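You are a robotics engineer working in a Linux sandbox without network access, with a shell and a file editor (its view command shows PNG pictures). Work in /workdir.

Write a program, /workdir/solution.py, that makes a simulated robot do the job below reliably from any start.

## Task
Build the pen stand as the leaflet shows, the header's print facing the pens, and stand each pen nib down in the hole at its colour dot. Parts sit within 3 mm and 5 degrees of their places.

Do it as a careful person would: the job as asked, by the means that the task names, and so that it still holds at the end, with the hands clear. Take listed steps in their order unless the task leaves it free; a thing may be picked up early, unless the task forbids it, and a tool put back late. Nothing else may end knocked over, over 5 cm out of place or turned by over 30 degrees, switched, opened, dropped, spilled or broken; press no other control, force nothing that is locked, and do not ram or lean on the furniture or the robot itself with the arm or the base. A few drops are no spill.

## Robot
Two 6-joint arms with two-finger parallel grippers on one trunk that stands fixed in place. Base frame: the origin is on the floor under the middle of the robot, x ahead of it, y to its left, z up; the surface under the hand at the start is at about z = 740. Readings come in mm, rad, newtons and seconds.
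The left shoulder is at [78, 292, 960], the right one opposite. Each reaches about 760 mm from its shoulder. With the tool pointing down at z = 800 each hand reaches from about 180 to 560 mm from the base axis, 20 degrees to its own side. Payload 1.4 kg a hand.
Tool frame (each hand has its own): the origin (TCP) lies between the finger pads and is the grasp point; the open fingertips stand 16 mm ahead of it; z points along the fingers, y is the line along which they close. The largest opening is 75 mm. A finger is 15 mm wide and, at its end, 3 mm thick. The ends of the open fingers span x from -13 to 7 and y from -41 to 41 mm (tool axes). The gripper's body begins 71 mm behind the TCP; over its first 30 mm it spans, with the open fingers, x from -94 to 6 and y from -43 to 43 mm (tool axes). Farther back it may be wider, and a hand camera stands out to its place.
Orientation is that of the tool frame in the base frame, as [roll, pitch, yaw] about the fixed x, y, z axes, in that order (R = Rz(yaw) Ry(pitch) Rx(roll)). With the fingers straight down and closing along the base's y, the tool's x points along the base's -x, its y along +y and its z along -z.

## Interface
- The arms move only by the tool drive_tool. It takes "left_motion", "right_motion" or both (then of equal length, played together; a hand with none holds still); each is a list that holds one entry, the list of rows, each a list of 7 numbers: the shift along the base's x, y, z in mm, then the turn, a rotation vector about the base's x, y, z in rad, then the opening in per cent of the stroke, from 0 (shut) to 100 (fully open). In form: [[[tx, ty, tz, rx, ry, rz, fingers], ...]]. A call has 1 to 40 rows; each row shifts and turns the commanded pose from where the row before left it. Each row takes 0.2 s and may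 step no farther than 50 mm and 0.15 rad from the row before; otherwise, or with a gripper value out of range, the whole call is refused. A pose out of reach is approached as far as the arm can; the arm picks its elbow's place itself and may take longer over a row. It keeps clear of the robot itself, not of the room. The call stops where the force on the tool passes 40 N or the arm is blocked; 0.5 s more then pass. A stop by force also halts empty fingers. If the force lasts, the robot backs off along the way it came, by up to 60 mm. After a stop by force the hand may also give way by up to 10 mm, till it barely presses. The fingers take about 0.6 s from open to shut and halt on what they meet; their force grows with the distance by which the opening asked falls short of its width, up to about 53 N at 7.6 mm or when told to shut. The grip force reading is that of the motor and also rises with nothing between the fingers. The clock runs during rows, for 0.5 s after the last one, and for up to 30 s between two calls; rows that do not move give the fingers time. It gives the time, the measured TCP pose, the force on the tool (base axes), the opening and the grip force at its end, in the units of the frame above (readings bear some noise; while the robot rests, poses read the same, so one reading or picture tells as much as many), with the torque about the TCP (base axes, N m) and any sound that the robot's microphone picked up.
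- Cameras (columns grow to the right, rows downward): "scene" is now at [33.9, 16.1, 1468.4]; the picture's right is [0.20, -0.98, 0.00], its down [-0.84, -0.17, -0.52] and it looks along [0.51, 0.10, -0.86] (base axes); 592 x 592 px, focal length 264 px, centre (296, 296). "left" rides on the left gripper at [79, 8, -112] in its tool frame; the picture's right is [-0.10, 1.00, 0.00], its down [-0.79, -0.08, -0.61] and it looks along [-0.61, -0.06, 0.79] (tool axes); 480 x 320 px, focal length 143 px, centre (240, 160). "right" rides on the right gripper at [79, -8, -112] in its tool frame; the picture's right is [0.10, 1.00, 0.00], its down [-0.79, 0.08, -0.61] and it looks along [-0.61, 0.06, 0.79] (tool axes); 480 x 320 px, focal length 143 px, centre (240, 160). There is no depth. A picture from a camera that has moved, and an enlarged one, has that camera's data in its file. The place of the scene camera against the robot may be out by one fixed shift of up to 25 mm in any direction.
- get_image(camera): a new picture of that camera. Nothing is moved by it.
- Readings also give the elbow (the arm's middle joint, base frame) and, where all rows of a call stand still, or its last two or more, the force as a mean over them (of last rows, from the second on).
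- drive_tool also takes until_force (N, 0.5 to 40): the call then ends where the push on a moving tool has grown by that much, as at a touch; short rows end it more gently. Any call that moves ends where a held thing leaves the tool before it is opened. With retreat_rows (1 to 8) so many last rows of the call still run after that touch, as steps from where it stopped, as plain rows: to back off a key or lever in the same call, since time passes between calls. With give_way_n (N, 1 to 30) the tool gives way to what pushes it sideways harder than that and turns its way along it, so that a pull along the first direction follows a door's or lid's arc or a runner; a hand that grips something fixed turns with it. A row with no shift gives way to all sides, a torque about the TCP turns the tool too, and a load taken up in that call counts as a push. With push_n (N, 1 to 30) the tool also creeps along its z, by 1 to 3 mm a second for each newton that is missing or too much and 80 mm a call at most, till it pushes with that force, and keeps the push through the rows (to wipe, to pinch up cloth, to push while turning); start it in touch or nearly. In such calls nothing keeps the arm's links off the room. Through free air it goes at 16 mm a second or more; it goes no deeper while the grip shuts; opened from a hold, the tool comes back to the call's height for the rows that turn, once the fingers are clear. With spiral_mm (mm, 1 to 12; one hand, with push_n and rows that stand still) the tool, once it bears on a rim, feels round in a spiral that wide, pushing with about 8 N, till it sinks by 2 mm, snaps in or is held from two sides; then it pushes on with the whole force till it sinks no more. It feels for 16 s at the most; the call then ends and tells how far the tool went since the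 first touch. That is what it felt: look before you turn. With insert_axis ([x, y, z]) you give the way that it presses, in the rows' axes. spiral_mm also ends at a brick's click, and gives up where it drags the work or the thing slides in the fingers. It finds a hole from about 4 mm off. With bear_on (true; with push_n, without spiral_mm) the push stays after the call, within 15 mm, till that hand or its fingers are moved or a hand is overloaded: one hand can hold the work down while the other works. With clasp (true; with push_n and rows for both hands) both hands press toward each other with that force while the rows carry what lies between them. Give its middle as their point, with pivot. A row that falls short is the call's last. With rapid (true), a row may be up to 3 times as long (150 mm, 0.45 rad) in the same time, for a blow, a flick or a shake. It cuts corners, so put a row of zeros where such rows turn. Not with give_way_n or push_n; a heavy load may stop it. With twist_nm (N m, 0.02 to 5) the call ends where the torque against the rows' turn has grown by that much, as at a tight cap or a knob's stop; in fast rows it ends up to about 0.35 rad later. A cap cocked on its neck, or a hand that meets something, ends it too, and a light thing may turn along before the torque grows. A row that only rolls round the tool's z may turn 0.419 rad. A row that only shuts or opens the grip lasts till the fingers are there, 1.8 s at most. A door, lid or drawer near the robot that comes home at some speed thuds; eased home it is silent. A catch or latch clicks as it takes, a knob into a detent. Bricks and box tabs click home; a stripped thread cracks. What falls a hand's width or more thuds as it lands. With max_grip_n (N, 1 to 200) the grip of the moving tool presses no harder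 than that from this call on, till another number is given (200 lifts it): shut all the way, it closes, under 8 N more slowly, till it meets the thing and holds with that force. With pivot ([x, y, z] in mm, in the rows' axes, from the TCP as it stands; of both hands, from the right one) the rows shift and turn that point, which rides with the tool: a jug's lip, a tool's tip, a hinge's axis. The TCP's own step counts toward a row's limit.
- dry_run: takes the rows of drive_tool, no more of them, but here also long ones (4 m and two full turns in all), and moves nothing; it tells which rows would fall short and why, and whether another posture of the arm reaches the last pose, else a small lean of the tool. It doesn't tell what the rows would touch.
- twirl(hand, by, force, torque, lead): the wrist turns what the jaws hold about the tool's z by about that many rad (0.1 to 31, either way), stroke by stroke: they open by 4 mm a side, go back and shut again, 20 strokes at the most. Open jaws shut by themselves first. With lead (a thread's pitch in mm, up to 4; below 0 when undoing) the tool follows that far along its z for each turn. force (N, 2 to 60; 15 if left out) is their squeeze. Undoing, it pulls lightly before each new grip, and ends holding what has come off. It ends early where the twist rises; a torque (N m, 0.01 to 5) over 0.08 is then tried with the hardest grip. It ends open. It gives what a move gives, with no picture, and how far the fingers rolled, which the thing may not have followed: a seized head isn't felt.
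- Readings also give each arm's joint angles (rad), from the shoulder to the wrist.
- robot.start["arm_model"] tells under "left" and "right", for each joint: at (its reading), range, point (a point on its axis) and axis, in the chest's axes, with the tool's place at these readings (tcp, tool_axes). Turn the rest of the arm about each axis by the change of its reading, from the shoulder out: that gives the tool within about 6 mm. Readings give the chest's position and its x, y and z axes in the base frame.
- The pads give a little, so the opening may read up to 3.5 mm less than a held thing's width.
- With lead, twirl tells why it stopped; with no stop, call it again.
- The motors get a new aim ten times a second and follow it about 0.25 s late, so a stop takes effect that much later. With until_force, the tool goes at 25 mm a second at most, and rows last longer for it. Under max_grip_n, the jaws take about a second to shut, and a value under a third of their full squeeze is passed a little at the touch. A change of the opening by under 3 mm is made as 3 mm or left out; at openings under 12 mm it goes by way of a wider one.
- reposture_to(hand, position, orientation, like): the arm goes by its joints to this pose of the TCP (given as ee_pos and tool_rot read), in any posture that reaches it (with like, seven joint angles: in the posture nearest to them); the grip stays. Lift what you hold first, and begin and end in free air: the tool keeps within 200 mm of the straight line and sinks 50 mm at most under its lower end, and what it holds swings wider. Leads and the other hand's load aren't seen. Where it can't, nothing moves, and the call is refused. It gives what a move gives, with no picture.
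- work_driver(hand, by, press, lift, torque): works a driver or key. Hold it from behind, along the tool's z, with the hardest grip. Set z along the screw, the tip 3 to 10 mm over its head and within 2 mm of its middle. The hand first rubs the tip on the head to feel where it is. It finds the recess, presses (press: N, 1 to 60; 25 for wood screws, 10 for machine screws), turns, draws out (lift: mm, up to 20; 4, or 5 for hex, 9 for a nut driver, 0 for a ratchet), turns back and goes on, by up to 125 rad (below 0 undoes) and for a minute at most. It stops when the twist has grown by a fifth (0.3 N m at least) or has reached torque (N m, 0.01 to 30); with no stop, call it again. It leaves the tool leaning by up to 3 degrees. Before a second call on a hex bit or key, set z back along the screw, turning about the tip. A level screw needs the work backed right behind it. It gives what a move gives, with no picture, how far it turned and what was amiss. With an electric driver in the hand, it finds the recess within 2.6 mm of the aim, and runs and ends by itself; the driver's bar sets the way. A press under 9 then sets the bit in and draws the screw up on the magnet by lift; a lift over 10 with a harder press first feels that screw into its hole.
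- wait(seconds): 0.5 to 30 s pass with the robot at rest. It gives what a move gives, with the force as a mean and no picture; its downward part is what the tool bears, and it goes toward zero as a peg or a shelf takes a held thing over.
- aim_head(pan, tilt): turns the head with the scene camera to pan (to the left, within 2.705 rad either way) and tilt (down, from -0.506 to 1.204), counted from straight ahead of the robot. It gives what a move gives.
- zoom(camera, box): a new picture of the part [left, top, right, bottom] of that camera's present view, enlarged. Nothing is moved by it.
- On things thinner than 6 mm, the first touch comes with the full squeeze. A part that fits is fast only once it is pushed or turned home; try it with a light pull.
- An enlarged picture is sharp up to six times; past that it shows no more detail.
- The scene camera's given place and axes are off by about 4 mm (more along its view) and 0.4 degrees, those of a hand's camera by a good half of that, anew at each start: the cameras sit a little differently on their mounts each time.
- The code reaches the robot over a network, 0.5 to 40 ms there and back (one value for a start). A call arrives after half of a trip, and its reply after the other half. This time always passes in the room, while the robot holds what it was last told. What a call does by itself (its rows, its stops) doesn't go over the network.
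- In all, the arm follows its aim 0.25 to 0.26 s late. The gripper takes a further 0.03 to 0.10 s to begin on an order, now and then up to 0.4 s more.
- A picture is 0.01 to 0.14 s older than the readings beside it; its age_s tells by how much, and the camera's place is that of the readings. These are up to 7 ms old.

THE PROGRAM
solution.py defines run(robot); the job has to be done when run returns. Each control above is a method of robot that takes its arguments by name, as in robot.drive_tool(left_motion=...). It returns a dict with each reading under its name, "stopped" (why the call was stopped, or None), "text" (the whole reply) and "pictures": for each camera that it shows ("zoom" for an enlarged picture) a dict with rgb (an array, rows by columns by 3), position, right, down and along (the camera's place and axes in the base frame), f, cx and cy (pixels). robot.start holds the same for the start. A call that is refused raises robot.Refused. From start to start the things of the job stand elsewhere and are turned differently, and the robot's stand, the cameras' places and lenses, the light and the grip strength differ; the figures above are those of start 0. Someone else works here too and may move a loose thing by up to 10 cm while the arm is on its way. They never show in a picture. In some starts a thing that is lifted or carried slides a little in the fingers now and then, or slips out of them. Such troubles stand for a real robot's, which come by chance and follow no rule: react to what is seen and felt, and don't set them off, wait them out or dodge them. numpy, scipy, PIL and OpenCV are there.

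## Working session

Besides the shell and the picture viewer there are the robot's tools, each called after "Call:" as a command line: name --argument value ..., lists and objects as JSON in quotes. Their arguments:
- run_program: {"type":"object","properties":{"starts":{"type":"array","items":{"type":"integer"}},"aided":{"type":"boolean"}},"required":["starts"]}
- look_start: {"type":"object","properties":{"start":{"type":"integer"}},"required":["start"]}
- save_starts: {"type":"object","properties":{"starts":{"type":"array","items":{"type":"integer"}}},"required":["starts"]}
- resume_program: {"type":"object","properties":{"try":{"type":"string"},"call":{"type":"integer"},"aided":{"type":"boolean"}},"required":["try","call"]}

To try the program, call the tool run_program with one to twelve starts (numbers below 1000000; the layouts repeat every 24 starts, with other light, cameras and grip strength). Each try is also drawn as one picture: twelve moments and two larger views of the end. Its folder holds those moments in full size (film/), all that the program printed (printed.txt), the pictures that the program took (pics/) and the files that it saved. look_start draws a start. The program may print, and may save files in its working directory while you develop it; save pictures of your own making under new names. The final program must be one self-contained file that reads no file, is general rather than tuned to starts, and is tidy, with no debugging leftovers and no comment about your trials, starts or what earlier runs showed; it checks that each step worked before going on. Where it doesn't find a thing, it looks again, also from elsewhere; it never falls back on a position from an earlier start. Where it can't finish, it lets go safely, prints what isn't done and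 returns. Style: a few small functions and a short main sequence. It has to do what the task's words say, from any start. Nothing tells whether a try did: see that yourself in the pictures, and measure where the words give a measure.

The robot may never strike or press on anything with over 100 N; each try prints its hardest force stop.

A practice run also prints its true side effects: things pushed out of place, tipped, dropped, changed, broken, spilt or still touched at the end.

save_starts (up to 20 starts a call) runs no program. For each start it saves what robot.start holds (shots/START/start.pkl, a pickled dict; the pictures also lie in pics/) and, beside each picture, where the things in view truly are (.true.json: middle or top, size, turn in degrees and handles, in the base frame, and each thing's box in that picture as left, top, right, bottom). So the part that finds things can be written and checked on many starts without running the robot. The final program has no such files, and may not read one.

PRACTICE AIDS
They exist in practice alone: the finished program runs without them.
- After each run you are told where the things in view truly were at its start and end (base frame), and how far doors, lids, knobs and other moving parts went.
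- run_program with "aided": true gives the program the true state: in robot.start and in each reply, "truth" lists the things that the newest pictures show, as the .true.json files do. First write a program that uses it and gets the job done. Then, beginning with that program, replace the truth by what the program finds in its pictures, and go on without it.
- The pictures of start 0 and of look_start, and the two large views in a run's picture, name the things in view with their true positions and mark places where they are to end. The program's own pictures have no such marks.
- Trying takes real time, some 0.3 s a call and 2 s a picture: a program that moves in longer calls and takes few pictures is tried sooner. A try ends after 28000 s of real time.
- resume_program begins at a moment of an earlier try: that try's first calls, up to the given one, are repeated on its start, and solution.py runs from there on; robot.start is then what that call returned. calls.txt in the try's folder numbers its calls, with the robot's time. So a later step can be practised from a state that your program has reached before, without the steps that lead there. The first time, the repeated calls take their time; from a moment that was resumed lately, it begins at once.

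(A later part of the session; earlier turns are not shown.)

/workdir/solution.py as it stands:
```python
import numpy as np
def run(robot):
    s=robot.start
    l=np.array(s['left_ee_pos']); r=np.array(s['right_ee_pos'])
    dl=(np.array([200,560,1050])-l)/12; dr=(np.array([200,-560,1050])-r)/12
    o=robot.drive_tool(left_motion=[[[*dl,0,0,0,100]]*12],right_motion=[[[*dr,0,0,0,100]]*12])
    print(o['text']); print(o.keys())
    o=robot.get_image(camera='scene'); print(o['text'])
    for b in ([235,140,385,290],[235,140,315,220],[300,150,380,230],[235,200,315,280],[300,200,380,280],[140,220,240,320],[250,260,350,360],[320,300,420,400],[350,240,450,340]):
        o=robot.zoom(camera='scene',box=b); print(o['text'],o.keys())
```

View /workdir/runs/004_start0/film.png

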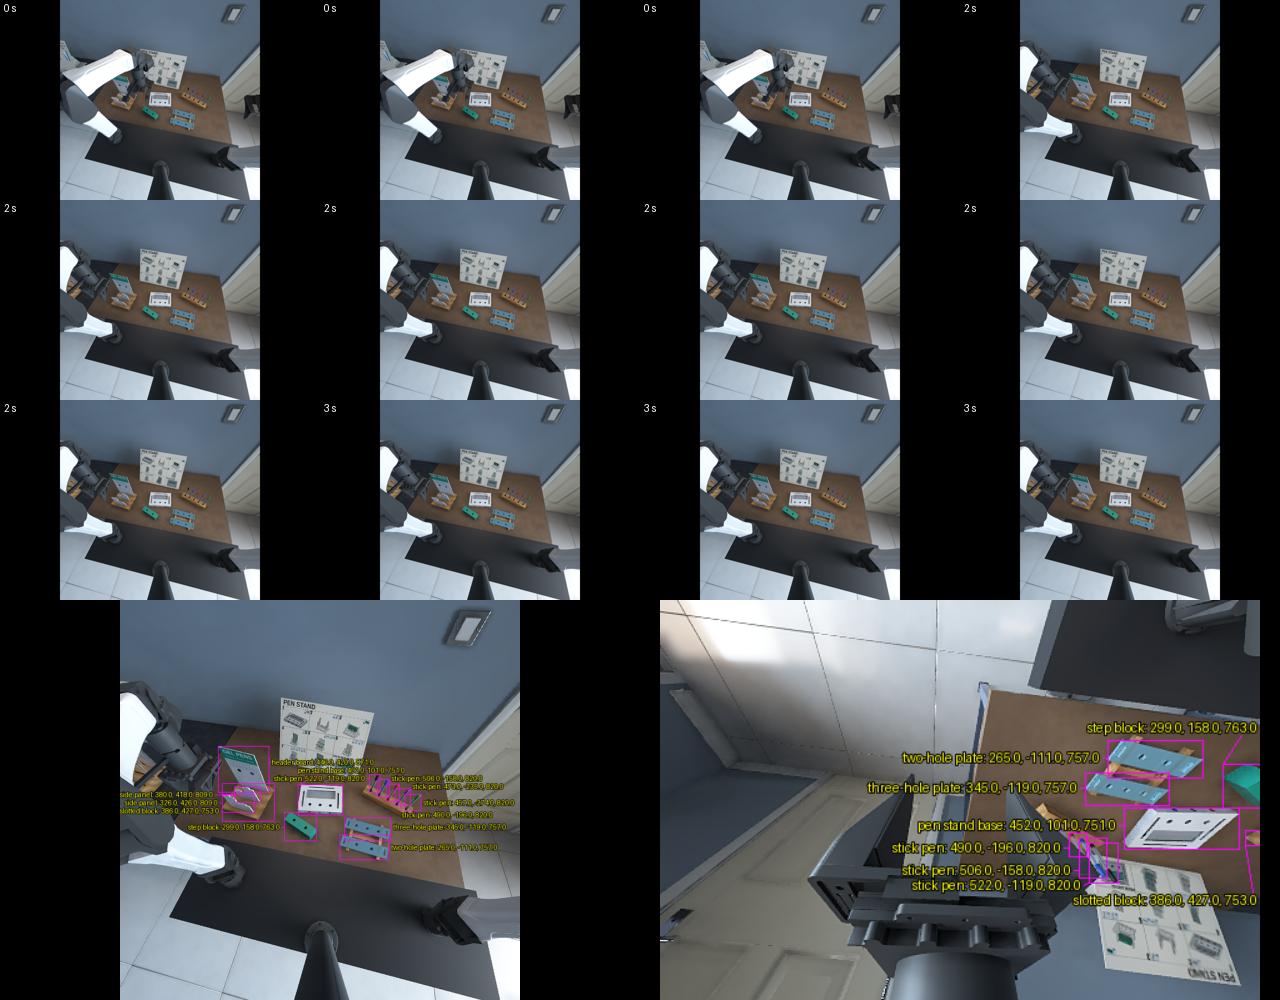

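```bash
cd /workdir; cat > mont.py <<'E'
import sys,cv2,numpy as np
def mont(files,out,cols=2,scale=1.0):
    ims=[cv2.imread(f) if isinstance(f,str) else f for f in files]
    ims=[cv2.resize(i,None,fx=scale,fy=scale,interpolation=cv2.INTER_CUBIC if scale>1 else cv2.INTER_AREA) for i in ims]
    h=max(i.shape[0] for i in ims); w=max(i.shape[1] for i in ims)
    rows=(len(ims)+cols-1)//cols
    M=np.zeros((rows*h,cols*w,3),np.uint8)
    for k,i in enumerate(ims): M[k//cols*h:k//cols*h+i.shape[0],k%cols*w:k%cols*w+i.shape[1]]=i
    cv2.imwrite(out,M)
if __name__=='__main__':
    mont(sys.argv[4:],sys.argv[1],int(sys.argv[2]),float(sys.argv[3]))
E
P=runs/004_start0/pics; python3 mont.py /tmp/a.png 2 1 $P/00[4-7]_zoom.png; python3 mont.py /tmp/b.png 2 1 $P/00[89]_zoom.png $P/01[01]_zoom.png; cat $P/004_zoom.json
```

```text
{"position": [33.9, 16.1, 1468.4], "right": [0.1968, -0.9804, 0.0], "down": [-0.8395, -0.1685, -0.5166], "along": [0.5065, 0.1017, -0.8562], "f": 1954.0, "cx": 451.4, "cy": 1154.4, "age_s": 0.115}
```

View /tmp/a.png

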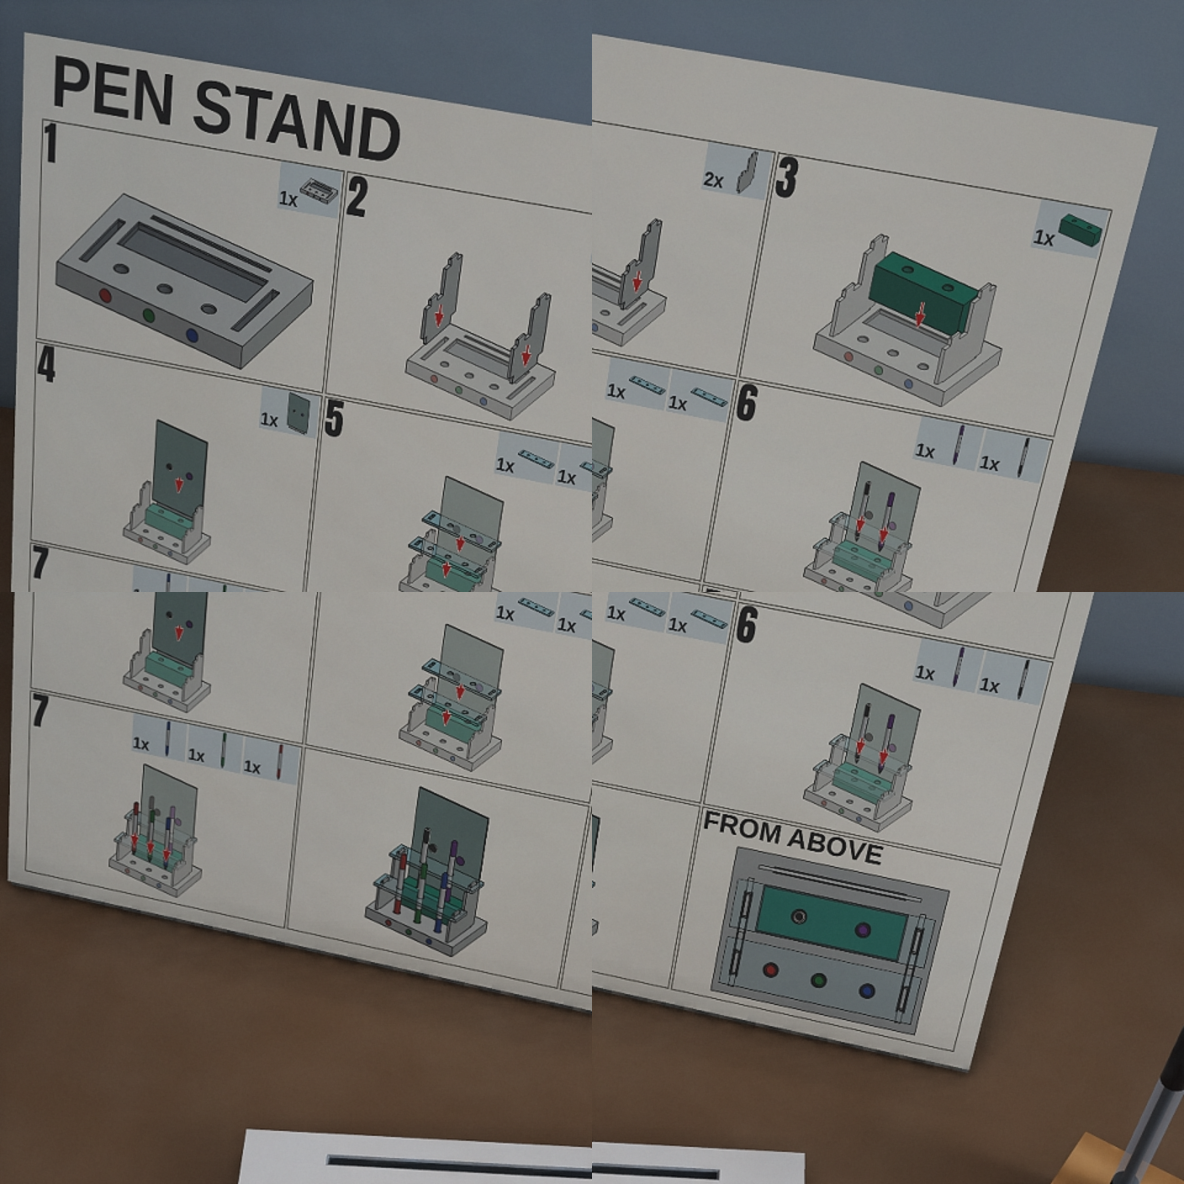

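View /tmp/b.png

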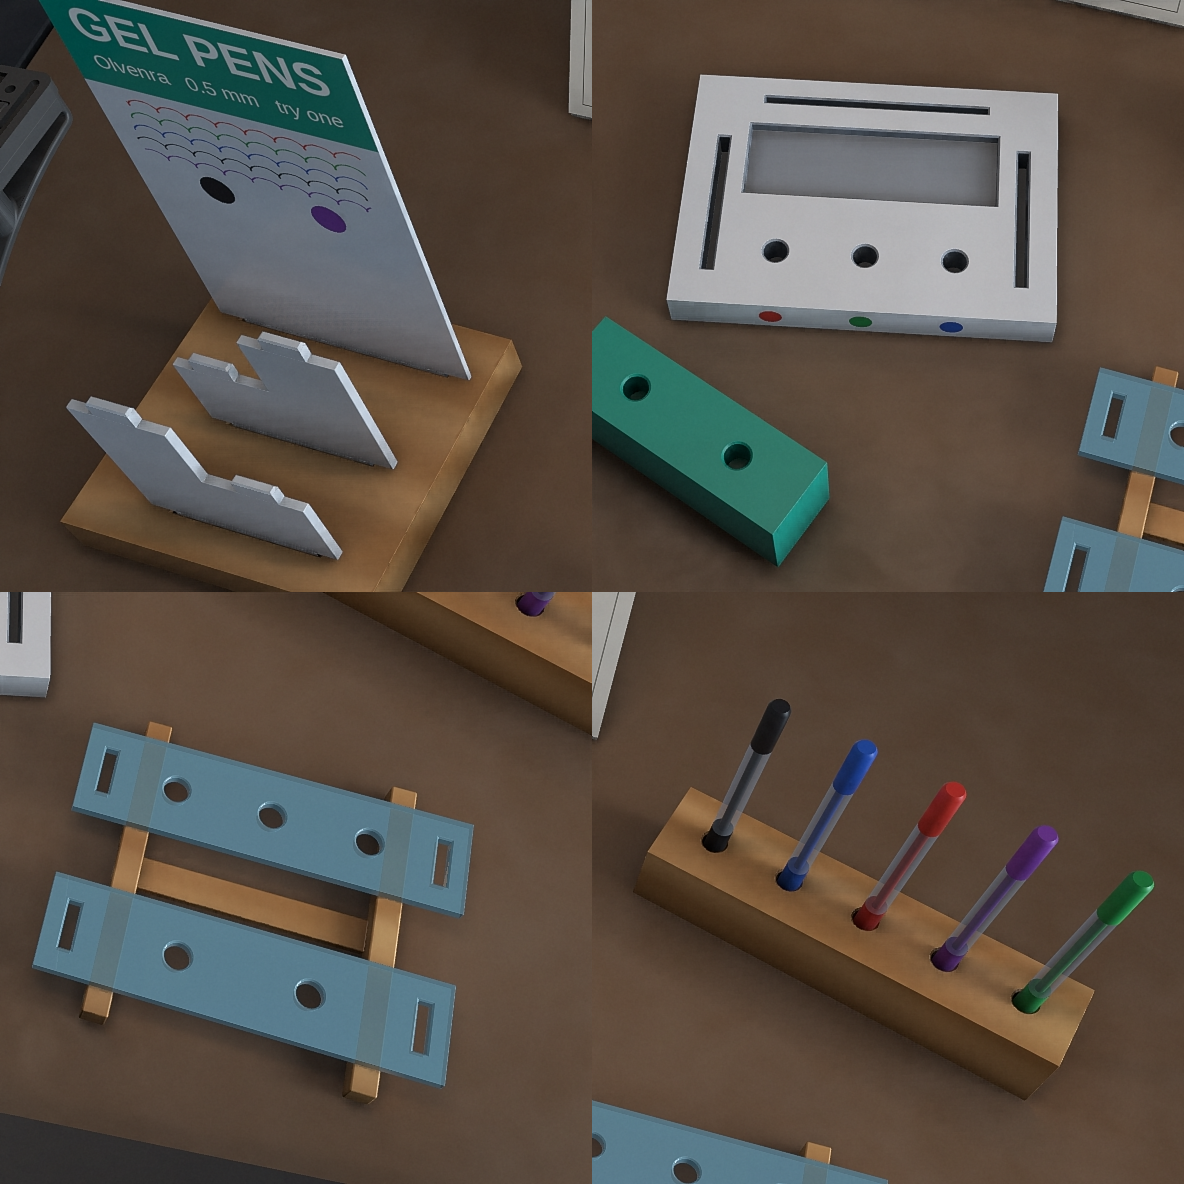

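```bash
cd /workdir; python3 - <<'E'
import cv2
from mont import mont
ims=[cv2.imread(f'shots/{s}/pics/000_scene.png')[150:420,110:490] for s in range(24)]
mont(ims,'/tmp/a.png',4,1)
E
grep -E "side panel|hole plate" tab.txt | head -48 | cut -c1-80 | awk '{print $1,$2,$3,$4,$5,$9}' | paste - - - -
```

```text
side panel [326.0, 426.0, 809.0] -6.0	side panel [380.0, 418.0, 809.0] 174.0	three-hole plate [345.0, -119.0, 757.0] -96.0	two-hole plate [265.0, -111.0, 757.0] -96.0
side panel [362.0, 300.0, 809.0] -9.0	side panel [416.0, 290.0, 809.0] 171.0	three-hole plate [385.0, -282.0, 757.0] -91.0	two-hole plate [305.0, -280.0, 757.0] -91.0
side panel [302.0, 327.0, 809.0] -3.0	side panel [357.0, 322.0, 809.0] 177.0	three-hole plate [389.0, -247.0, 757.0] -108.0	two-hole plate [313.0, -222.0, 757.0] -108.0
side panel [301.0, 269.0, 809.0] 9.0	side panel [356.0, 275.0, 809.0] -171.0	three-hole plate [392.0, -257.0, 757.0] -79.0	two-hole plate [314.0, -272.0, 757.0] -79.0
side panel [406.0, 282.0, 809.0] 20.0	side panel [459.0, 298.0, 809.0] -160.0	three-hole plate [400.0, -233.0, 757.0] -88.0	two-hole plate [320.0, -236.0, 757.0] -88.0
side panel [424.0, 179.0, 809.0] 33.0	side panel [472.0, 207.0, 809.0] -147.0	three-hole plate [397.0, -358.0, 757.0] -87.0	two-hole plate [318.0, -363.0, 757.0] -87.0
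side panel [268.0, 411.0, 809.0] 5.0	side panel [323.0, 413.0, 809.0] -175.0	three-hole plate [356.0, -139.0, 757.0] -88.0	two-hole plate [276.0, -142.0, 757.0] -88.0
side panel [455.0, 262.0, 809.0] 8.0	side panel [510.0, 267.0, 809.0] -172.0	three-hole plate [415.0, -290.0, 757.0] -76.0	two-hole plate [337.0, -309.0, 757.0] -76.0
side panel [421.0, 319.0, 809.0] -12.0	side panel [475.0, 306.0, 809.0] 168.0	three-hole plate [402.0, -247.0, 757.0] -117.0	two-hole plate [331.0, -211.0, 757.0] -117.0
side panel [402.0, 345.0, 809.0] 10.0	side panel [457.0, 352.0, 809.0] -170.0	three-hole plate [399.0, -250.0, 757.0] -97.0	two-hole plate [320.0, -240.0, 757.0] -97.0
side panel [289.0, 284.0, 809.0] -16.0	side panel [341.0, 267.0, 809.0] 164.0	three-hole plate [354.0, -290.0, 757.0] -99.0	two-hole plate [275.0, -277.0, 757.0] -99.0
side panel [279.0, 358.0, 809.0] 1.0	side panel [334.0, 357.0, 809.0] -179.0	three-hole plate [341.0, -184.0, 757.0] -95.0	two-hole plate [261.0, -177.0, 757.0] -95.0
```

View /tmp/a.png

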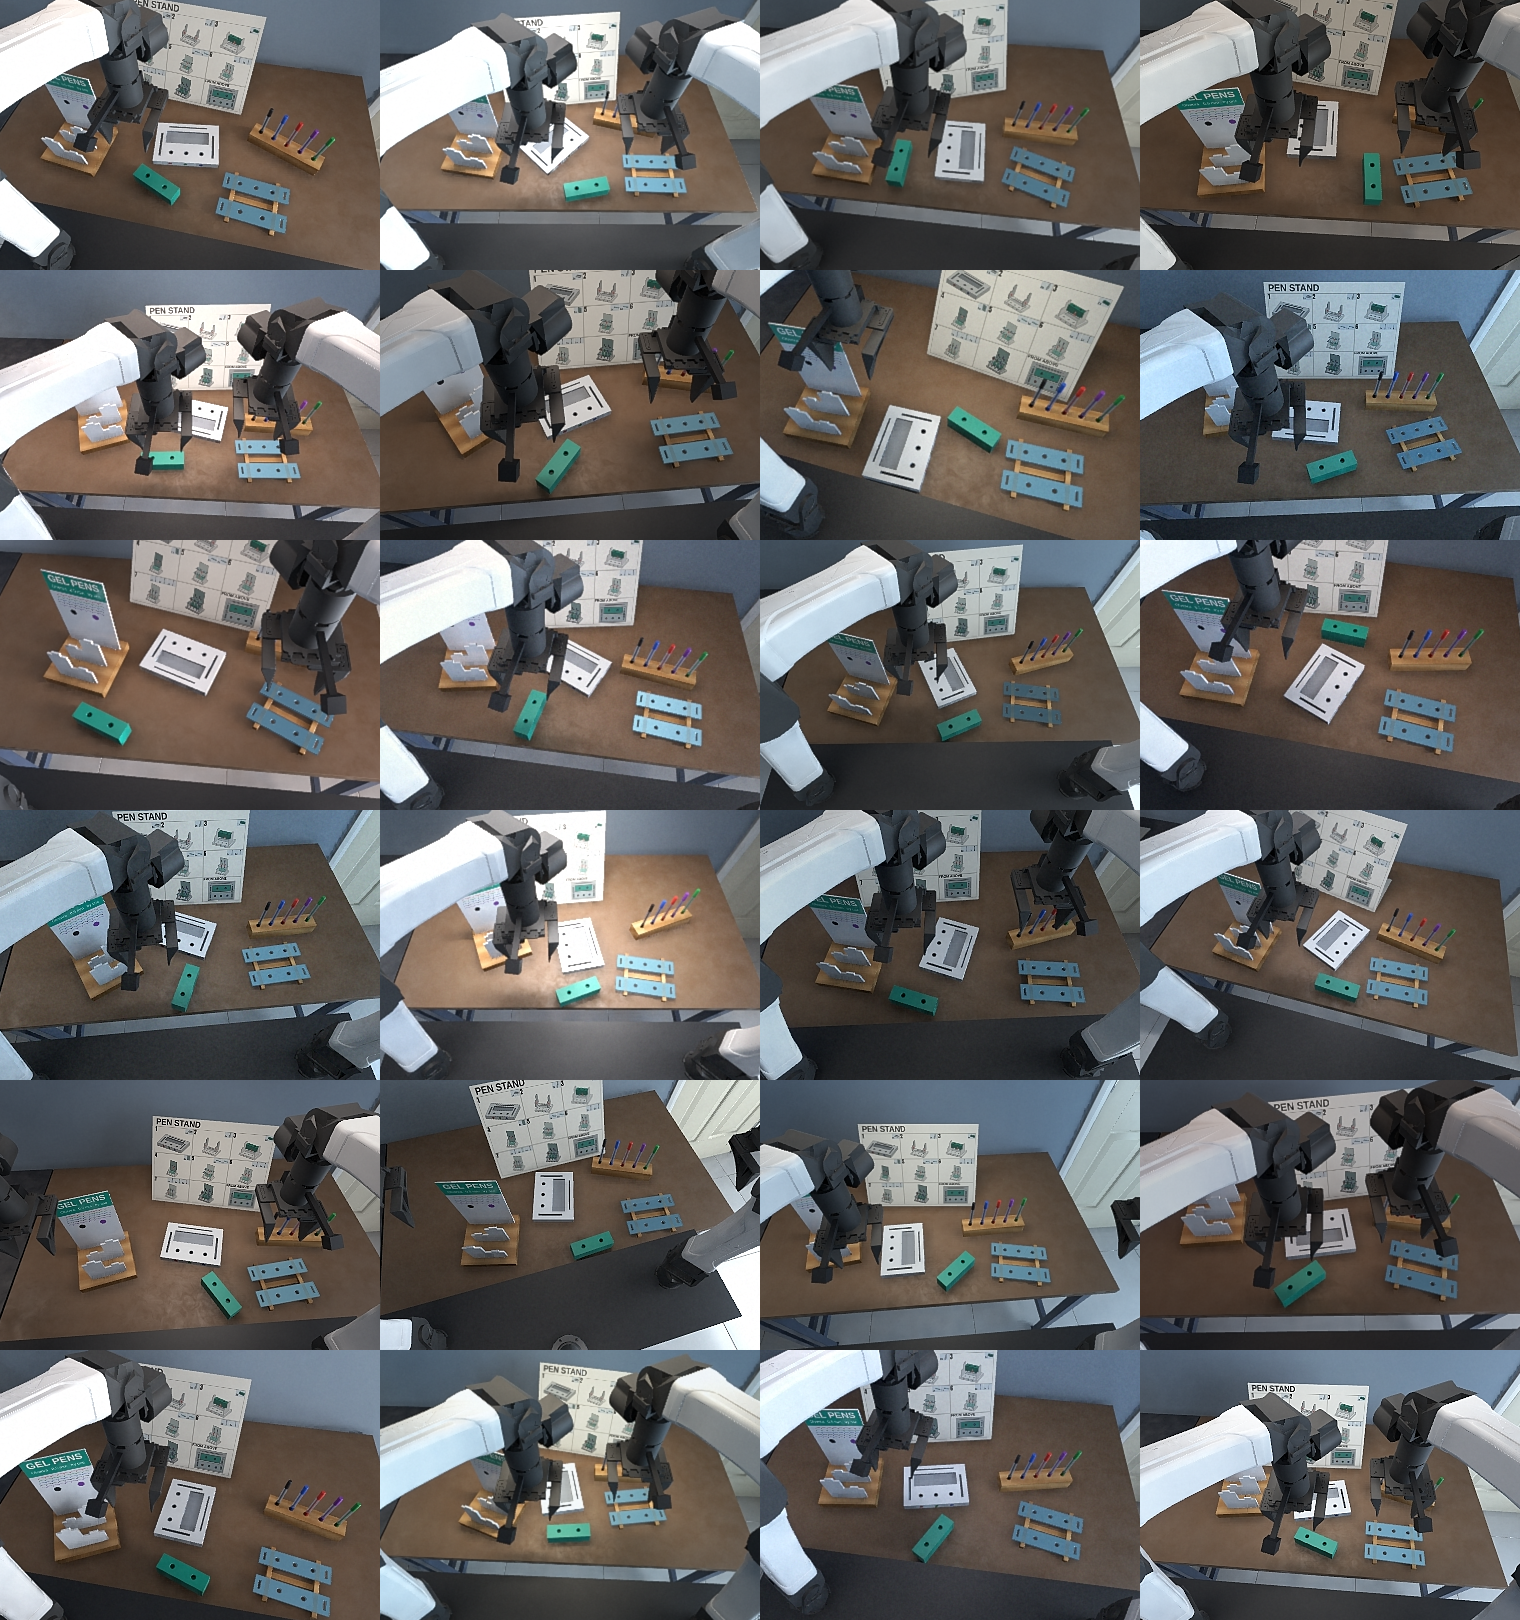

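```bash
cd /workdir; cat > fitkin.py <<'E'
import pickle,numpy as np
from scipy.spatial.transform import Rotation as Rot
from scipy.optimize import least_squares
def rot(ax,a): return Rot.from_rotvec(np.array(ax,float)*a).as_matrix()
def fk(side,q,p):
    s=1 if side=='right' else -1
    x0,y0,z0,r0,l1,l2,o2,l3,l4,ox=p
    R=rot([0,0,1],s*q[0]); P=np.array([x0,-s*y0,z0])+R@[r0,0,0]
    R=R@rot([0,1,0],q[1]); P=P+R@[0,0,l1]
    R=R@rot([0,1,0],q[2]); P=P+R@[-o2,0,l2]
    R=R@rot([0,1,0],q[3]); P=P+R@[0,0,l3]
    R=R@rot([1,0,0],s*(q[4]-np.pi/2))@rot([0,0,1],s*q[5]); P=P+R@[ox,0,l4]
    return P,R
D=[]
for s in range(24):
    d=pickle.load(open(f'shots/{s}/start.pkl','rb'))
    for h in('left','right'):
        q=np.delete(d[h+'_joint angles'],2); D.append((h,q,np.array(d[h+'_ee_pos']),Rot.from_euler('xyz',d[h+'_tool_rot']).as_matrix()))
        if s<3:
            m=d['arm_model'][h]; P=np.array(m['point']); A=np.array(m['axis']);T=np.array(m['tool_axes']); t=np.array(m['tcp'])
            print(np.linalg.norm(P[3]-P[1]),np.linalg.norm(P[4]-P[3]),T@(P[4]-t),T@(P[5]-t),T@(P[6]-t))
p0=[60,300,960,20,264,245,60,73.4,166.7,44]
for h,q,P,R in D[:8]:
    a,b=fk(h,q,p0); print(h,np.round(a-P,1),np.round(Rot.from_matrix(b.T@R).as_rotvec(),4))
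r=least_squares(lambda p:np.concatenate([fk(h,q,p)[0]-P for h,q,P,R in D]+[0.02*(p-p0)]),p0); print(r.x,np.std(r.fun))
E
python3 fitkin.py
```

```text
263.9953408679782 252.2366745737027 [ -43.76744   -0.51922 -240.24212] [ -80.18602  -15.8952  -166.25154] [-4.3973360e+01  6.0300000e-03 -1.3094471e+02]
263.9513970411977 252.25102576600162 [ -43.383     -1.29562 -240.30758] [ -79.6382   -17.15591 -166.33567] [-4.4044400e+01 -5.2660000e-02 -1.3101266e+02]
264.03244118857816 252.20757324077326 [ -44.3451     0.38205 -240.24045] [ -73.0322   -26.81385 -166.33205] [-4.4016150e+01  1.8400000e-02 -1.3093565e+02]
264.00469692791455 252.24172929949555 [ -44.17593   -0.37494 -240.27623] [ -79.8113    16.8074  -166.26148] [-4.3996480e+01  2.7200000e-02 -1.3097366e+02]
263.9886550592658 252.15493253156873 [ -43.54526   -0.40035 -240.31916] [ -73.6489  -26.0249 -166.2796] [-4.4043640e+01  1.5160000e-02 -1.3097152e+02]
263.97700657443636 252.2327100120046 [ -43.19868   -1.09686 -240.291  ] [ -75.65535  -23.56674 -166.33044] [-4.4007290e+01 -4.3680000e-02 -1.3098974e+02]
left [-0.1 -0.2 -0. ] [-0.0001 -0.0005 -0.0006]
right [-0.3 -0.1  0.2] [-0.0003 -0.0011 -0.0015]
left [ 0.3 -0.  -0.2] [ 0.0006 -0.0007 -0.0004]
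right [-0.3 -0.6  0.1] [-0.0003 -0.0005 -0.0016]
left [-0.1 -0.2  0.4] [-0.0009 -0.0003 -0.0003]
right [ 0.  -0.2 -0.1] [-0.0005 -0.0007  0.0025]
left [0.3 0.2 0.1] [ 0.0006 -0.0006  0.0016]
right [-0.2 -0.1  0.3] [-0.      0.001   0.0006]
[ 67.07501064 299.98879299 957.98935478  17.63509724 264.5278466
 246.7638213   64.93343286  83.49847316 160.00331171  51.11091775] 0.2292831687971093
```

```bash
mkdir -p /workdir/src; cd /workdir; cat > src/kin.py <<'E'
import numpy as np
import cv2
from scipy.spatial.transform import Rotation as Rot

def rx(a): return np.array([[1, 0, 0], [0, np.cos(a), -np.sin(a)], [0, np.sin(a), np.cos(a)]])
def ry(a): return np.array([[np.cos(a), 0, np.sin(a)], [0, 1, 0], [-np.sin(a), 0, np.cos(a)]])
def rz(a): return np.array([[np.cos(a), -np.sin(a), 0], [np.sin(a), np.cos(a), 0], [0, 0, 1]])
def pose(p=(0, 0, 0), R=np.eye(3)):
    T = np.eye(4); T[:3, :3] = R; T[:3, 3] = p
    return T
def inv(T): return pose(-T[:3, :3].T @ T[:3, 3], T[:3, :3].T)
def apply(T, P): return np.asarray(P, float) @ T[:3, :3].T + T[:3, 3]
def rotvec(R): return Rot.from_matrix(R).as_rotvec()
def expm(v): return cv2.Rodrigues(np.asarray(v, float))[0]
DOWN = np.diag([-1., 1., -1.])
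SIGN = {'left': -1, 'right': 1}
LOW = np.array([-2.583, -1.536, 0.035, -1.536, 0.035, -2.059])
HIGH = np.array([3.019, 2.059, 3.054, 1.536, 3.107, 2.059])

def fk_all(hand, q):
    s = SIGN[hand]
    T1 = pose((60, -300 * s, 960), rz(s * q[0]))
    T2 = T1 @ pose((20, 0, 0), ry(q[1]))
    T3 = T2 @ pose((0, 0, 264), ry(q[2]))
    T4 = T3 @ pose((-60, 0, 245), ry(q[3]))
    T5 = T4 @ pose((0, 0, 74), rx(s * (q[4] - np.pi / 2)))
    T6 = T5 @ pose(R=rz(s * q[5]))
    return T1, T2, T3, T4, T5, T6, T6 @ pose((44, 0, 166.3))
def fk(hand, q): return fk_all(hand, q)[-1]
def ik(hand, T):
    s = SIGN[hand]
    w = apply(T, (-44, 0, -166.3)) - (60, -300 * s, 960)
    yaw = np.arctan2(w[1], w[0])
    R = rz(-yaw) @ T[:3, :3]
    pitch = np.arctan2(R[0, 2], R[2, 2]) % (2 * np.pi)
    R = ry(-pitch) @ R
    side = np.arctan2(-R[1, 2], R[2, 2])
    R = rx(-side) @ R
    r, h = np.hypot(w[0], w[1]) - 20 - 74 * np.sin(pitch), w[2] - 74 * np.cos(pitch)
    l2 = np.hypot(60, 245)
    c = (r * r + h * h - 264 ** 2 - l2 ** 2) / (2 * 264 * l2)
    if abs(c) > 1: return None
    e = np.arccos(c)
    q2 = np.arctan2(r, h) - np.arctan2(l2 * np.sin(e), 264 + l2 * c)
    q3 = e + np.arctan2(60, 245)
    return np.array([s * yaw, q2, q3, pitch - q2 - q3, np.pi / 2 + s * side, s * np.arctan2(R[1, 0], R[0, 0])])
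def margin(q): return -9 if q is None else min((q - LOW).min(), (HIGH - q).min())
E
cat > /tmp/t.py <<'E'
exec(open('/workdir/src/kin.py').read())
rng=np.random.default_rng(0)
for h in SIGN:
  for i in range(3):
    q=np.array([0.3,0.5,1.5,0.7,1.5,0])+rng.normal(0,.3,6); print(np.abs(ik(h,fk(h,q))-q).max())
for tilt in (0,20,45,70,90):
  print('tilt',tilt)
  for z in (760,800,860,920,980,1040):
    ok=[r for r in range(0,800,5) if margin(ik('right',pose((60+r,-300,z),ry(-np.radians(tilt))@DOWN)))>0.02]
    print(z,ok[0] if ok else None,ok[-1] if ok else None)
E
python3 /tmp/t.py
```

```text
6.661338147750939e-16
4.440892098500626e-16
8.881784197001252e-16
4.440892098500626e-16
2.220446049250313e-16
6.661338147750939e-16
tilt 0
760 60 490
800 20 485
860 0 470
920 10 435
980 70 375
1040 None None
tilt 20
760 145 575
800 105 570
860 20 555
920 25 535
980 50 505
1040 100 455
tilt 45
760 250 675
800 240 670
860 135 665
920 105 645
980 90 625
1040 90 590
tilt 70
760 415 740
800 370 745
860 320 745
920 265 740
980 185 725
1040 145 705
tilt 90
760 585 750
800 570 760
860 525 770
920 435 775
980 325 770
1040 225 760
```

```bash
cd /workdir; cat > src/dev.py <<'E'
import pickle, time
class Dev:
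    def __init__(s, robot):
        s.r = robot; s.last = robot.start; s.cmd = {h: s.read(h) for h in SIGN}; s.grip = {h: 100 for h in SIGN}; s.data = []
    def read(s, h): return pose(s.last[h + '_ee_pos'], Rot.from_euler('xyz', s.last[h + '_tool_rot']).as_matrix())
    def q(s, h): return np.delete(s.last[h + '_joint angles'], 2)
    def rows(s, h, path):
        out = []; A = s.cmd[h]
        for B in path:
            out.append([*map(float, B[:3, 3] - A[:3, 3]), *map(float, rotvec(B[:3, :3] @ A[:3, :3].T)), s.grip[h]]); A = B
        s.cmd[h] = A
        return out
    def play(s, h, path, **k):
        for i in range(0, len(path), 40):
            s.last = s.r.drive_tool(**{h + '_motion': [s.rows(h, path[i:i + 40])]}, **k)
            if s.last['stopped']: print('STOP', s.last['stopped'])
            for key in s.last:
                if 'reach' in key: print(key, s.last[key])
        return s.last
    def line(s, h, T, step=30, still=0, **k):
        A = s.cmd[h]; d = T[:3, 3] - A[:3, 3]; w = rotvec(T[:3, :3] @ A[:3, :3].T)
        n = int(max(np.linalg.norm(d) / step, np.linalg.norm(w) / 0.12)) + 1
        return s.play(h, [pose(A[:3, 3] + d * t, expm(w * t) @ A[:3, :3]) for t in np.arange(1, n + 1) / n] + [T] * still, **k)
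    def joint(s, h, T, **k):
        a, b = ik(h, s.cmd[h]), ik(h, T)
        assert margin(b) > 0, b
        for n in range(1, 200):
            P = [fk(h, a + (b - a) * t) for t in np.arange(n + 1) / n]
            if all(np.linalg.norm(u[:3, 3] - v[:3, 3]) < 40 and np.linalg.norm(rotvec(u[:3, :3] @ v[:3, :3].T)) < .13 for u, v in zip(P, P[1:])): break
        return s.play(h, P[1:], **k)
    def err(s, h):
        T = s.read(h); return np.round(T[:3, 3] - s.cmd[h][:3, 3], 1), np.round(np.degrees(rotvec(T[:3, :3] @ s.cmd[h][:3, :3].T)), 2)
    def shot(s, cam, box=None, tag=''):
        o = s.r.get_image(camera=cam) if box is None else s.r.zoom(camera=cam, box=[float(b) for b in box])
        p = list(o['pictures'].values())[0]
        s.data.append(dict(cam=cam, tag=tag, box=box, pic=p, truth=o.get('truth'), state={k: v for k, v in s.last.items() if k not in ('pictures', 'truth')}, cmd=dict(s.cmd)))
        return p
    def save(s, name='data.pkl'): pickle.dump(s.data, open(name, 'wb'))
def proj(p, P):
    d = np.asarray(P, float) - p['position']
    return np.stack([d @ p['right'], d @ p['down']], -1) / (d @ p['along'])[..., None] * p['f'] + (p['cx'], p['cy'])
def truth(robot):
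    return robot.start['truth']
def tool(p, yaw=0, tilt=0): return pose(p, rz(np.radians(yaw)) @ ry(-np.radians(tilt)) @ DOWN)
E
cat > /tmp/e.py <<'E'
def run(robot):
    d=Dev(robot); print(str(robot.start['truth'])[:300])
    t0=time.time()
    d.joint('left',tool((170,480,1010),50)); print(d.err('left'))
    d.joint('right',tool((170,-480,1010),-50)); print(d.err('right'))
    d.shot('scene')
    h='right'
    d.joint(h,tool((330,-60,900),40)); print(d.last['text']); print(d.err(h))
    for ax in range(3):
        for st in [1]*6+[-1]*6+[3,3,-3,-3]:
            T=d.cmd[h].copy(); T[ax,3]+=st; d.line(h,T); print(ax,st,np.round(d.read(h)[:3,3]-(330,-60,900),1),*d.err(h),d.last[h+'_wrist_force'])
    print(robot.wait(seconds=3)['text'])
    print('time',time.time()-t0)
    sc=d.shot('scene')
    for yaw,tilt,g in ((40,0,100),(130,0,100),(130,0,0),(40,0,0),(40,70,0),(130,0,40)):
        d.grip[h]=g
        d.joint(h,tool((330 if tilt==0 else 400,-60,900),yaw,tilt)); d.line(h,d.cmd[h],still=4); print(d.err(h),d.last[h+'_gripper_width'],d.last[h+'_finger_force'])
        c=proj(sc,apply(d.cmd[h],(0,0,-70))); d.shot('scene',[c[0]-65,c[1]-65,c[0]+65,c[1]+65]); d.shot(h)
    d.shot(h,[180,100,300,180]); d.shot(h,[200,120,280,200])
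    print('time',time.time()-t0)
    d.save()
E
cat src/kin.py src/dev.py /tmp/e.py > solution.py
```

```text
(no output)
```

Call:
run_program --starts '[0]' --aided true

```text
start 0: the program ran to its end; ended at 72 s after 80 calls; force stops 0; side effects: none; picture: runs/005_start0/film.png
truly, at the start (base frame, mm): pen stand base middle [452.0, 101.0, 751.0], turned -83.0 degrees; side panel middle [326.0, 426.0, 809.0], turned -6.0 degrees; side panel middle [380.0, 418.0, 809.0], turned 174.0 degrees; header board middle [446.0, 420.0, 871.0], turned -96.0 degrees; step block middle [299.0, 158.0, 763.0], turned -114.0 degrees; three-hole plate middle [345.0, -119.0, 757.0], turned -96.0 degrees; two-hole plate middle [265.0, -111.0, 757.0], turned -96.0 degrees; stick pen middle [522.0, -119.0, 820.0], turned -113.0 degrees; stick pen middle [506.0, -158.0, 820.0], turned -113.0 degrees; stick pen middle [490.0, -196.0, 820.0], turned -113.0 degrees; stick pen middle [473.0, -235.0, 820.0], turned -113.0 degrees; stick pen middle [457.0, -274.0, 820.0], turned -113.0 degrees; slotted block middle [386.0, 427.0, 753.0], turned -96.0 degrees; plate rest middle [305.0, -115.0, 747.0], turned -96.0 degrees; pen block middle [490.0, -195.0, 760.0], turned -113.0 degrees
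truly, at the end (base frame, mm): pen stand base middle [452.0, 101.0, 751.0], turned -83.0 degrees; side panel middle [326.0, 426.0, 809.0], turned -6.0 degrees; side panel middle [380.0, 418.0, 809.0], turned 174.0 degrees; header board middle [446.0, 420.0, 871.0], turned -96.0 degrees; step block middle [299.0, 158.0, 763.0], turned -114.0 degrees; three-hole plate middle [345.0, -119.0, 757.0], turned -96.0 degrees; two-hole plate middle [265.0, -111.0, 757.0], turned -96.0 degrees; stick pen middle [522.0, -119.0, 820.0], turned -113.0 degrees; stick pen middle [506.0, -158.0, 820.0], turned -113.0 degrees; stick pen middle [490.0, -196.0, 820.0], turned -113.0 degrees; stick pen middle [473.0, -235.0, 820.0], turned -113.0 degrees; stick pen middle [457.0, -274.0, 820.0], turned -113.0 degrees; plate rest middle [305.0, -115.0, 747.0], turned -96.0 degrees; pen block middle [490.0, -195.0, 760.0], turned -113.0 degrees; slotted block middle [386.0, 427.0, 753.0], turned -96.0 degrees; leaflet middle [720.0, 147.0, 873.0], turned -95.0 degrees
.19  0.37 -0.2 ] [0.9, -0.1, -0.3]
2 1 [-2.2  0.8 -2. ] [-2.2  0.8 -3. ] [-0.19  0.37 -0.32] [0.3, 0.1, -1.1]
2 1 [-2.3  0.9 -1.7] [-2.3  0.9 -3.7] [-0.26  0.45 -0.32] [0.9, -0.1, -0.5]
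2 1 [-1.7  0.  -1.3] [-1.7  0.  -4.3] [-0.26  0.45 -0.32] [-0.9, -0.1, -0.4]
2 1 [-1.7  0.2 -0.5] [-1.7  0.2 -4.5] [-0.19  0.37 -0.32] [-0.6, 0.5, 0.0]
2 1 [-2.  -0.2  0.2] [-2.  -0.2 -4.8] [-0.19  0.37 -0.32] [0.4, 0.3, -1.4]
2 1 [-1.8  0.6  2.3] [-1.8  0.6 -3.7] [-0.11  0.28 -0.2 ] [-1.3, 0.0, 0.3]
2 -1 [-1.6  0.3  2.4] [-1.6  0.3 -2.6] [-0.11  0.28 -0.2 ] [0.6, 0.5, -0.9]
2 -1 [-1.5  0.4  2.4] [-1.5  0.4 -1.6] [-0.08  0.23 -0.2 ] [-0.4, 0.3, -0.5]
2 -1 [-1.4  0.4  2.3] [-1.4  0.4 -0.7] [-0.08  0.23 -0.2 ] [0.2, 0.1, 0.2]
2 -1 [-1.3  0.5  2.2] [-1.3  0.5  0.2] [-0.08  0.23 -0.2 ] [0.2, -0.2, 0.6]
2 -1 [-2.4  1.2  1.1] [-2.4  1.2  0.1] [ 0.03  0.1  -0.15] [1.9, 2.0, -0.2]
2 -1 [-2.1 -0.2  0.2] [-2.1 -0.2  0.2] [-0.11  0.28 -0.2 ] [0.8, -0.5, 0.4]
2 3 [-2.6  0.1  0.4] [-2.6  0.1 -2.6] [-0.19  0.37 -0.2 ] [-1.7, -0.3, -0.3]
2 3 [0.  0.7 4. ] [ 0.   0.7 -2. ] [ 0.14 -0.03 -0.32] [1.7, 1.5, 0.1]
2 -3 [-0.6  1.4  3.1] [-0.6  1.4  0.1] [ 0.07  0.06 -0.2 ] [0.0, 0.5, 0.4]
2 -3 [-1.5  0.2  0. ] [-1.5  0.2  0. ] [-0.    0.15 -0.2 ] [0.2, 0.1, -0.2]
time: 47.6
left_ee_pos: [169.2, 480.5, 1009.3]
left_tool_rot: [3.137, 0.002, -2.267]
left_wrist_force: [0.6, 0.5, 0.0]
left_mean force: [0.15, 0.24, 0.18]
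left_ft_torque: [-0.01, 0.03, 0.01]
left_gripper_width: 74.9
left_finger_force: 0.0
left_joint angles: [-0.998, -0.065, 0.0, 1.772, 1.433, 1.576, -0.124]
left_elbow: [62.2, 303.1, 1222.9]
right_ee_pos: [328.4, -59.9, 900.0]
right_tool_rot: [3.14, -0.004, -2.447]
right_wrist_force: [-0.1, 0.3, 0.8]
right_mean force: [0.19, 0.33, 0.14]
right_ft_torque: [0.05, 0.02, 0.04]
right_gripper_width: 74.9
right_finger_force: 0.1
right_joint angles: [0.726, 0.545, 0.0, 1.449, 1.152, 1.569, 0.031]
right_elbow: [176.9, -196.1, 1185.8]
chest position: [-0.1, 0.0, 960.0]
chest axes: [[1.0, 0.0, 0.0], [0.0, 1.0, 0.0], [0.0, 0.0, 1.0]]
head pan, tilt: [0.199, 1.028]
time 69.67752528190613
(array([-1.6,  0.1,  0. ]), array([-0.08,  0.23, -0.2 ])) 74.9 0.1
(array([-1. , -1.1, -2.3]), array([-0.33,  0.22, -0.71])) 74.9 0.1
(array([-0.1, -0.2,  0.4]), array([-0.22,  0.08, -0.42])) 0.0 40.6
(array([0. , 0.5, 0.5]), array([ 0.14, -0.11,  0.2 ])) 0.0 41.0
(array([ 0.4,  0.2, -1.7]), array([-0.  ,  0.65, -0.41])) 0.0 40.1
(array([-0.8, -0.5,  0.8]), array([ 0.51,  0.01, -0.42])) 29.9 0.0
time 91.19392848014832
```

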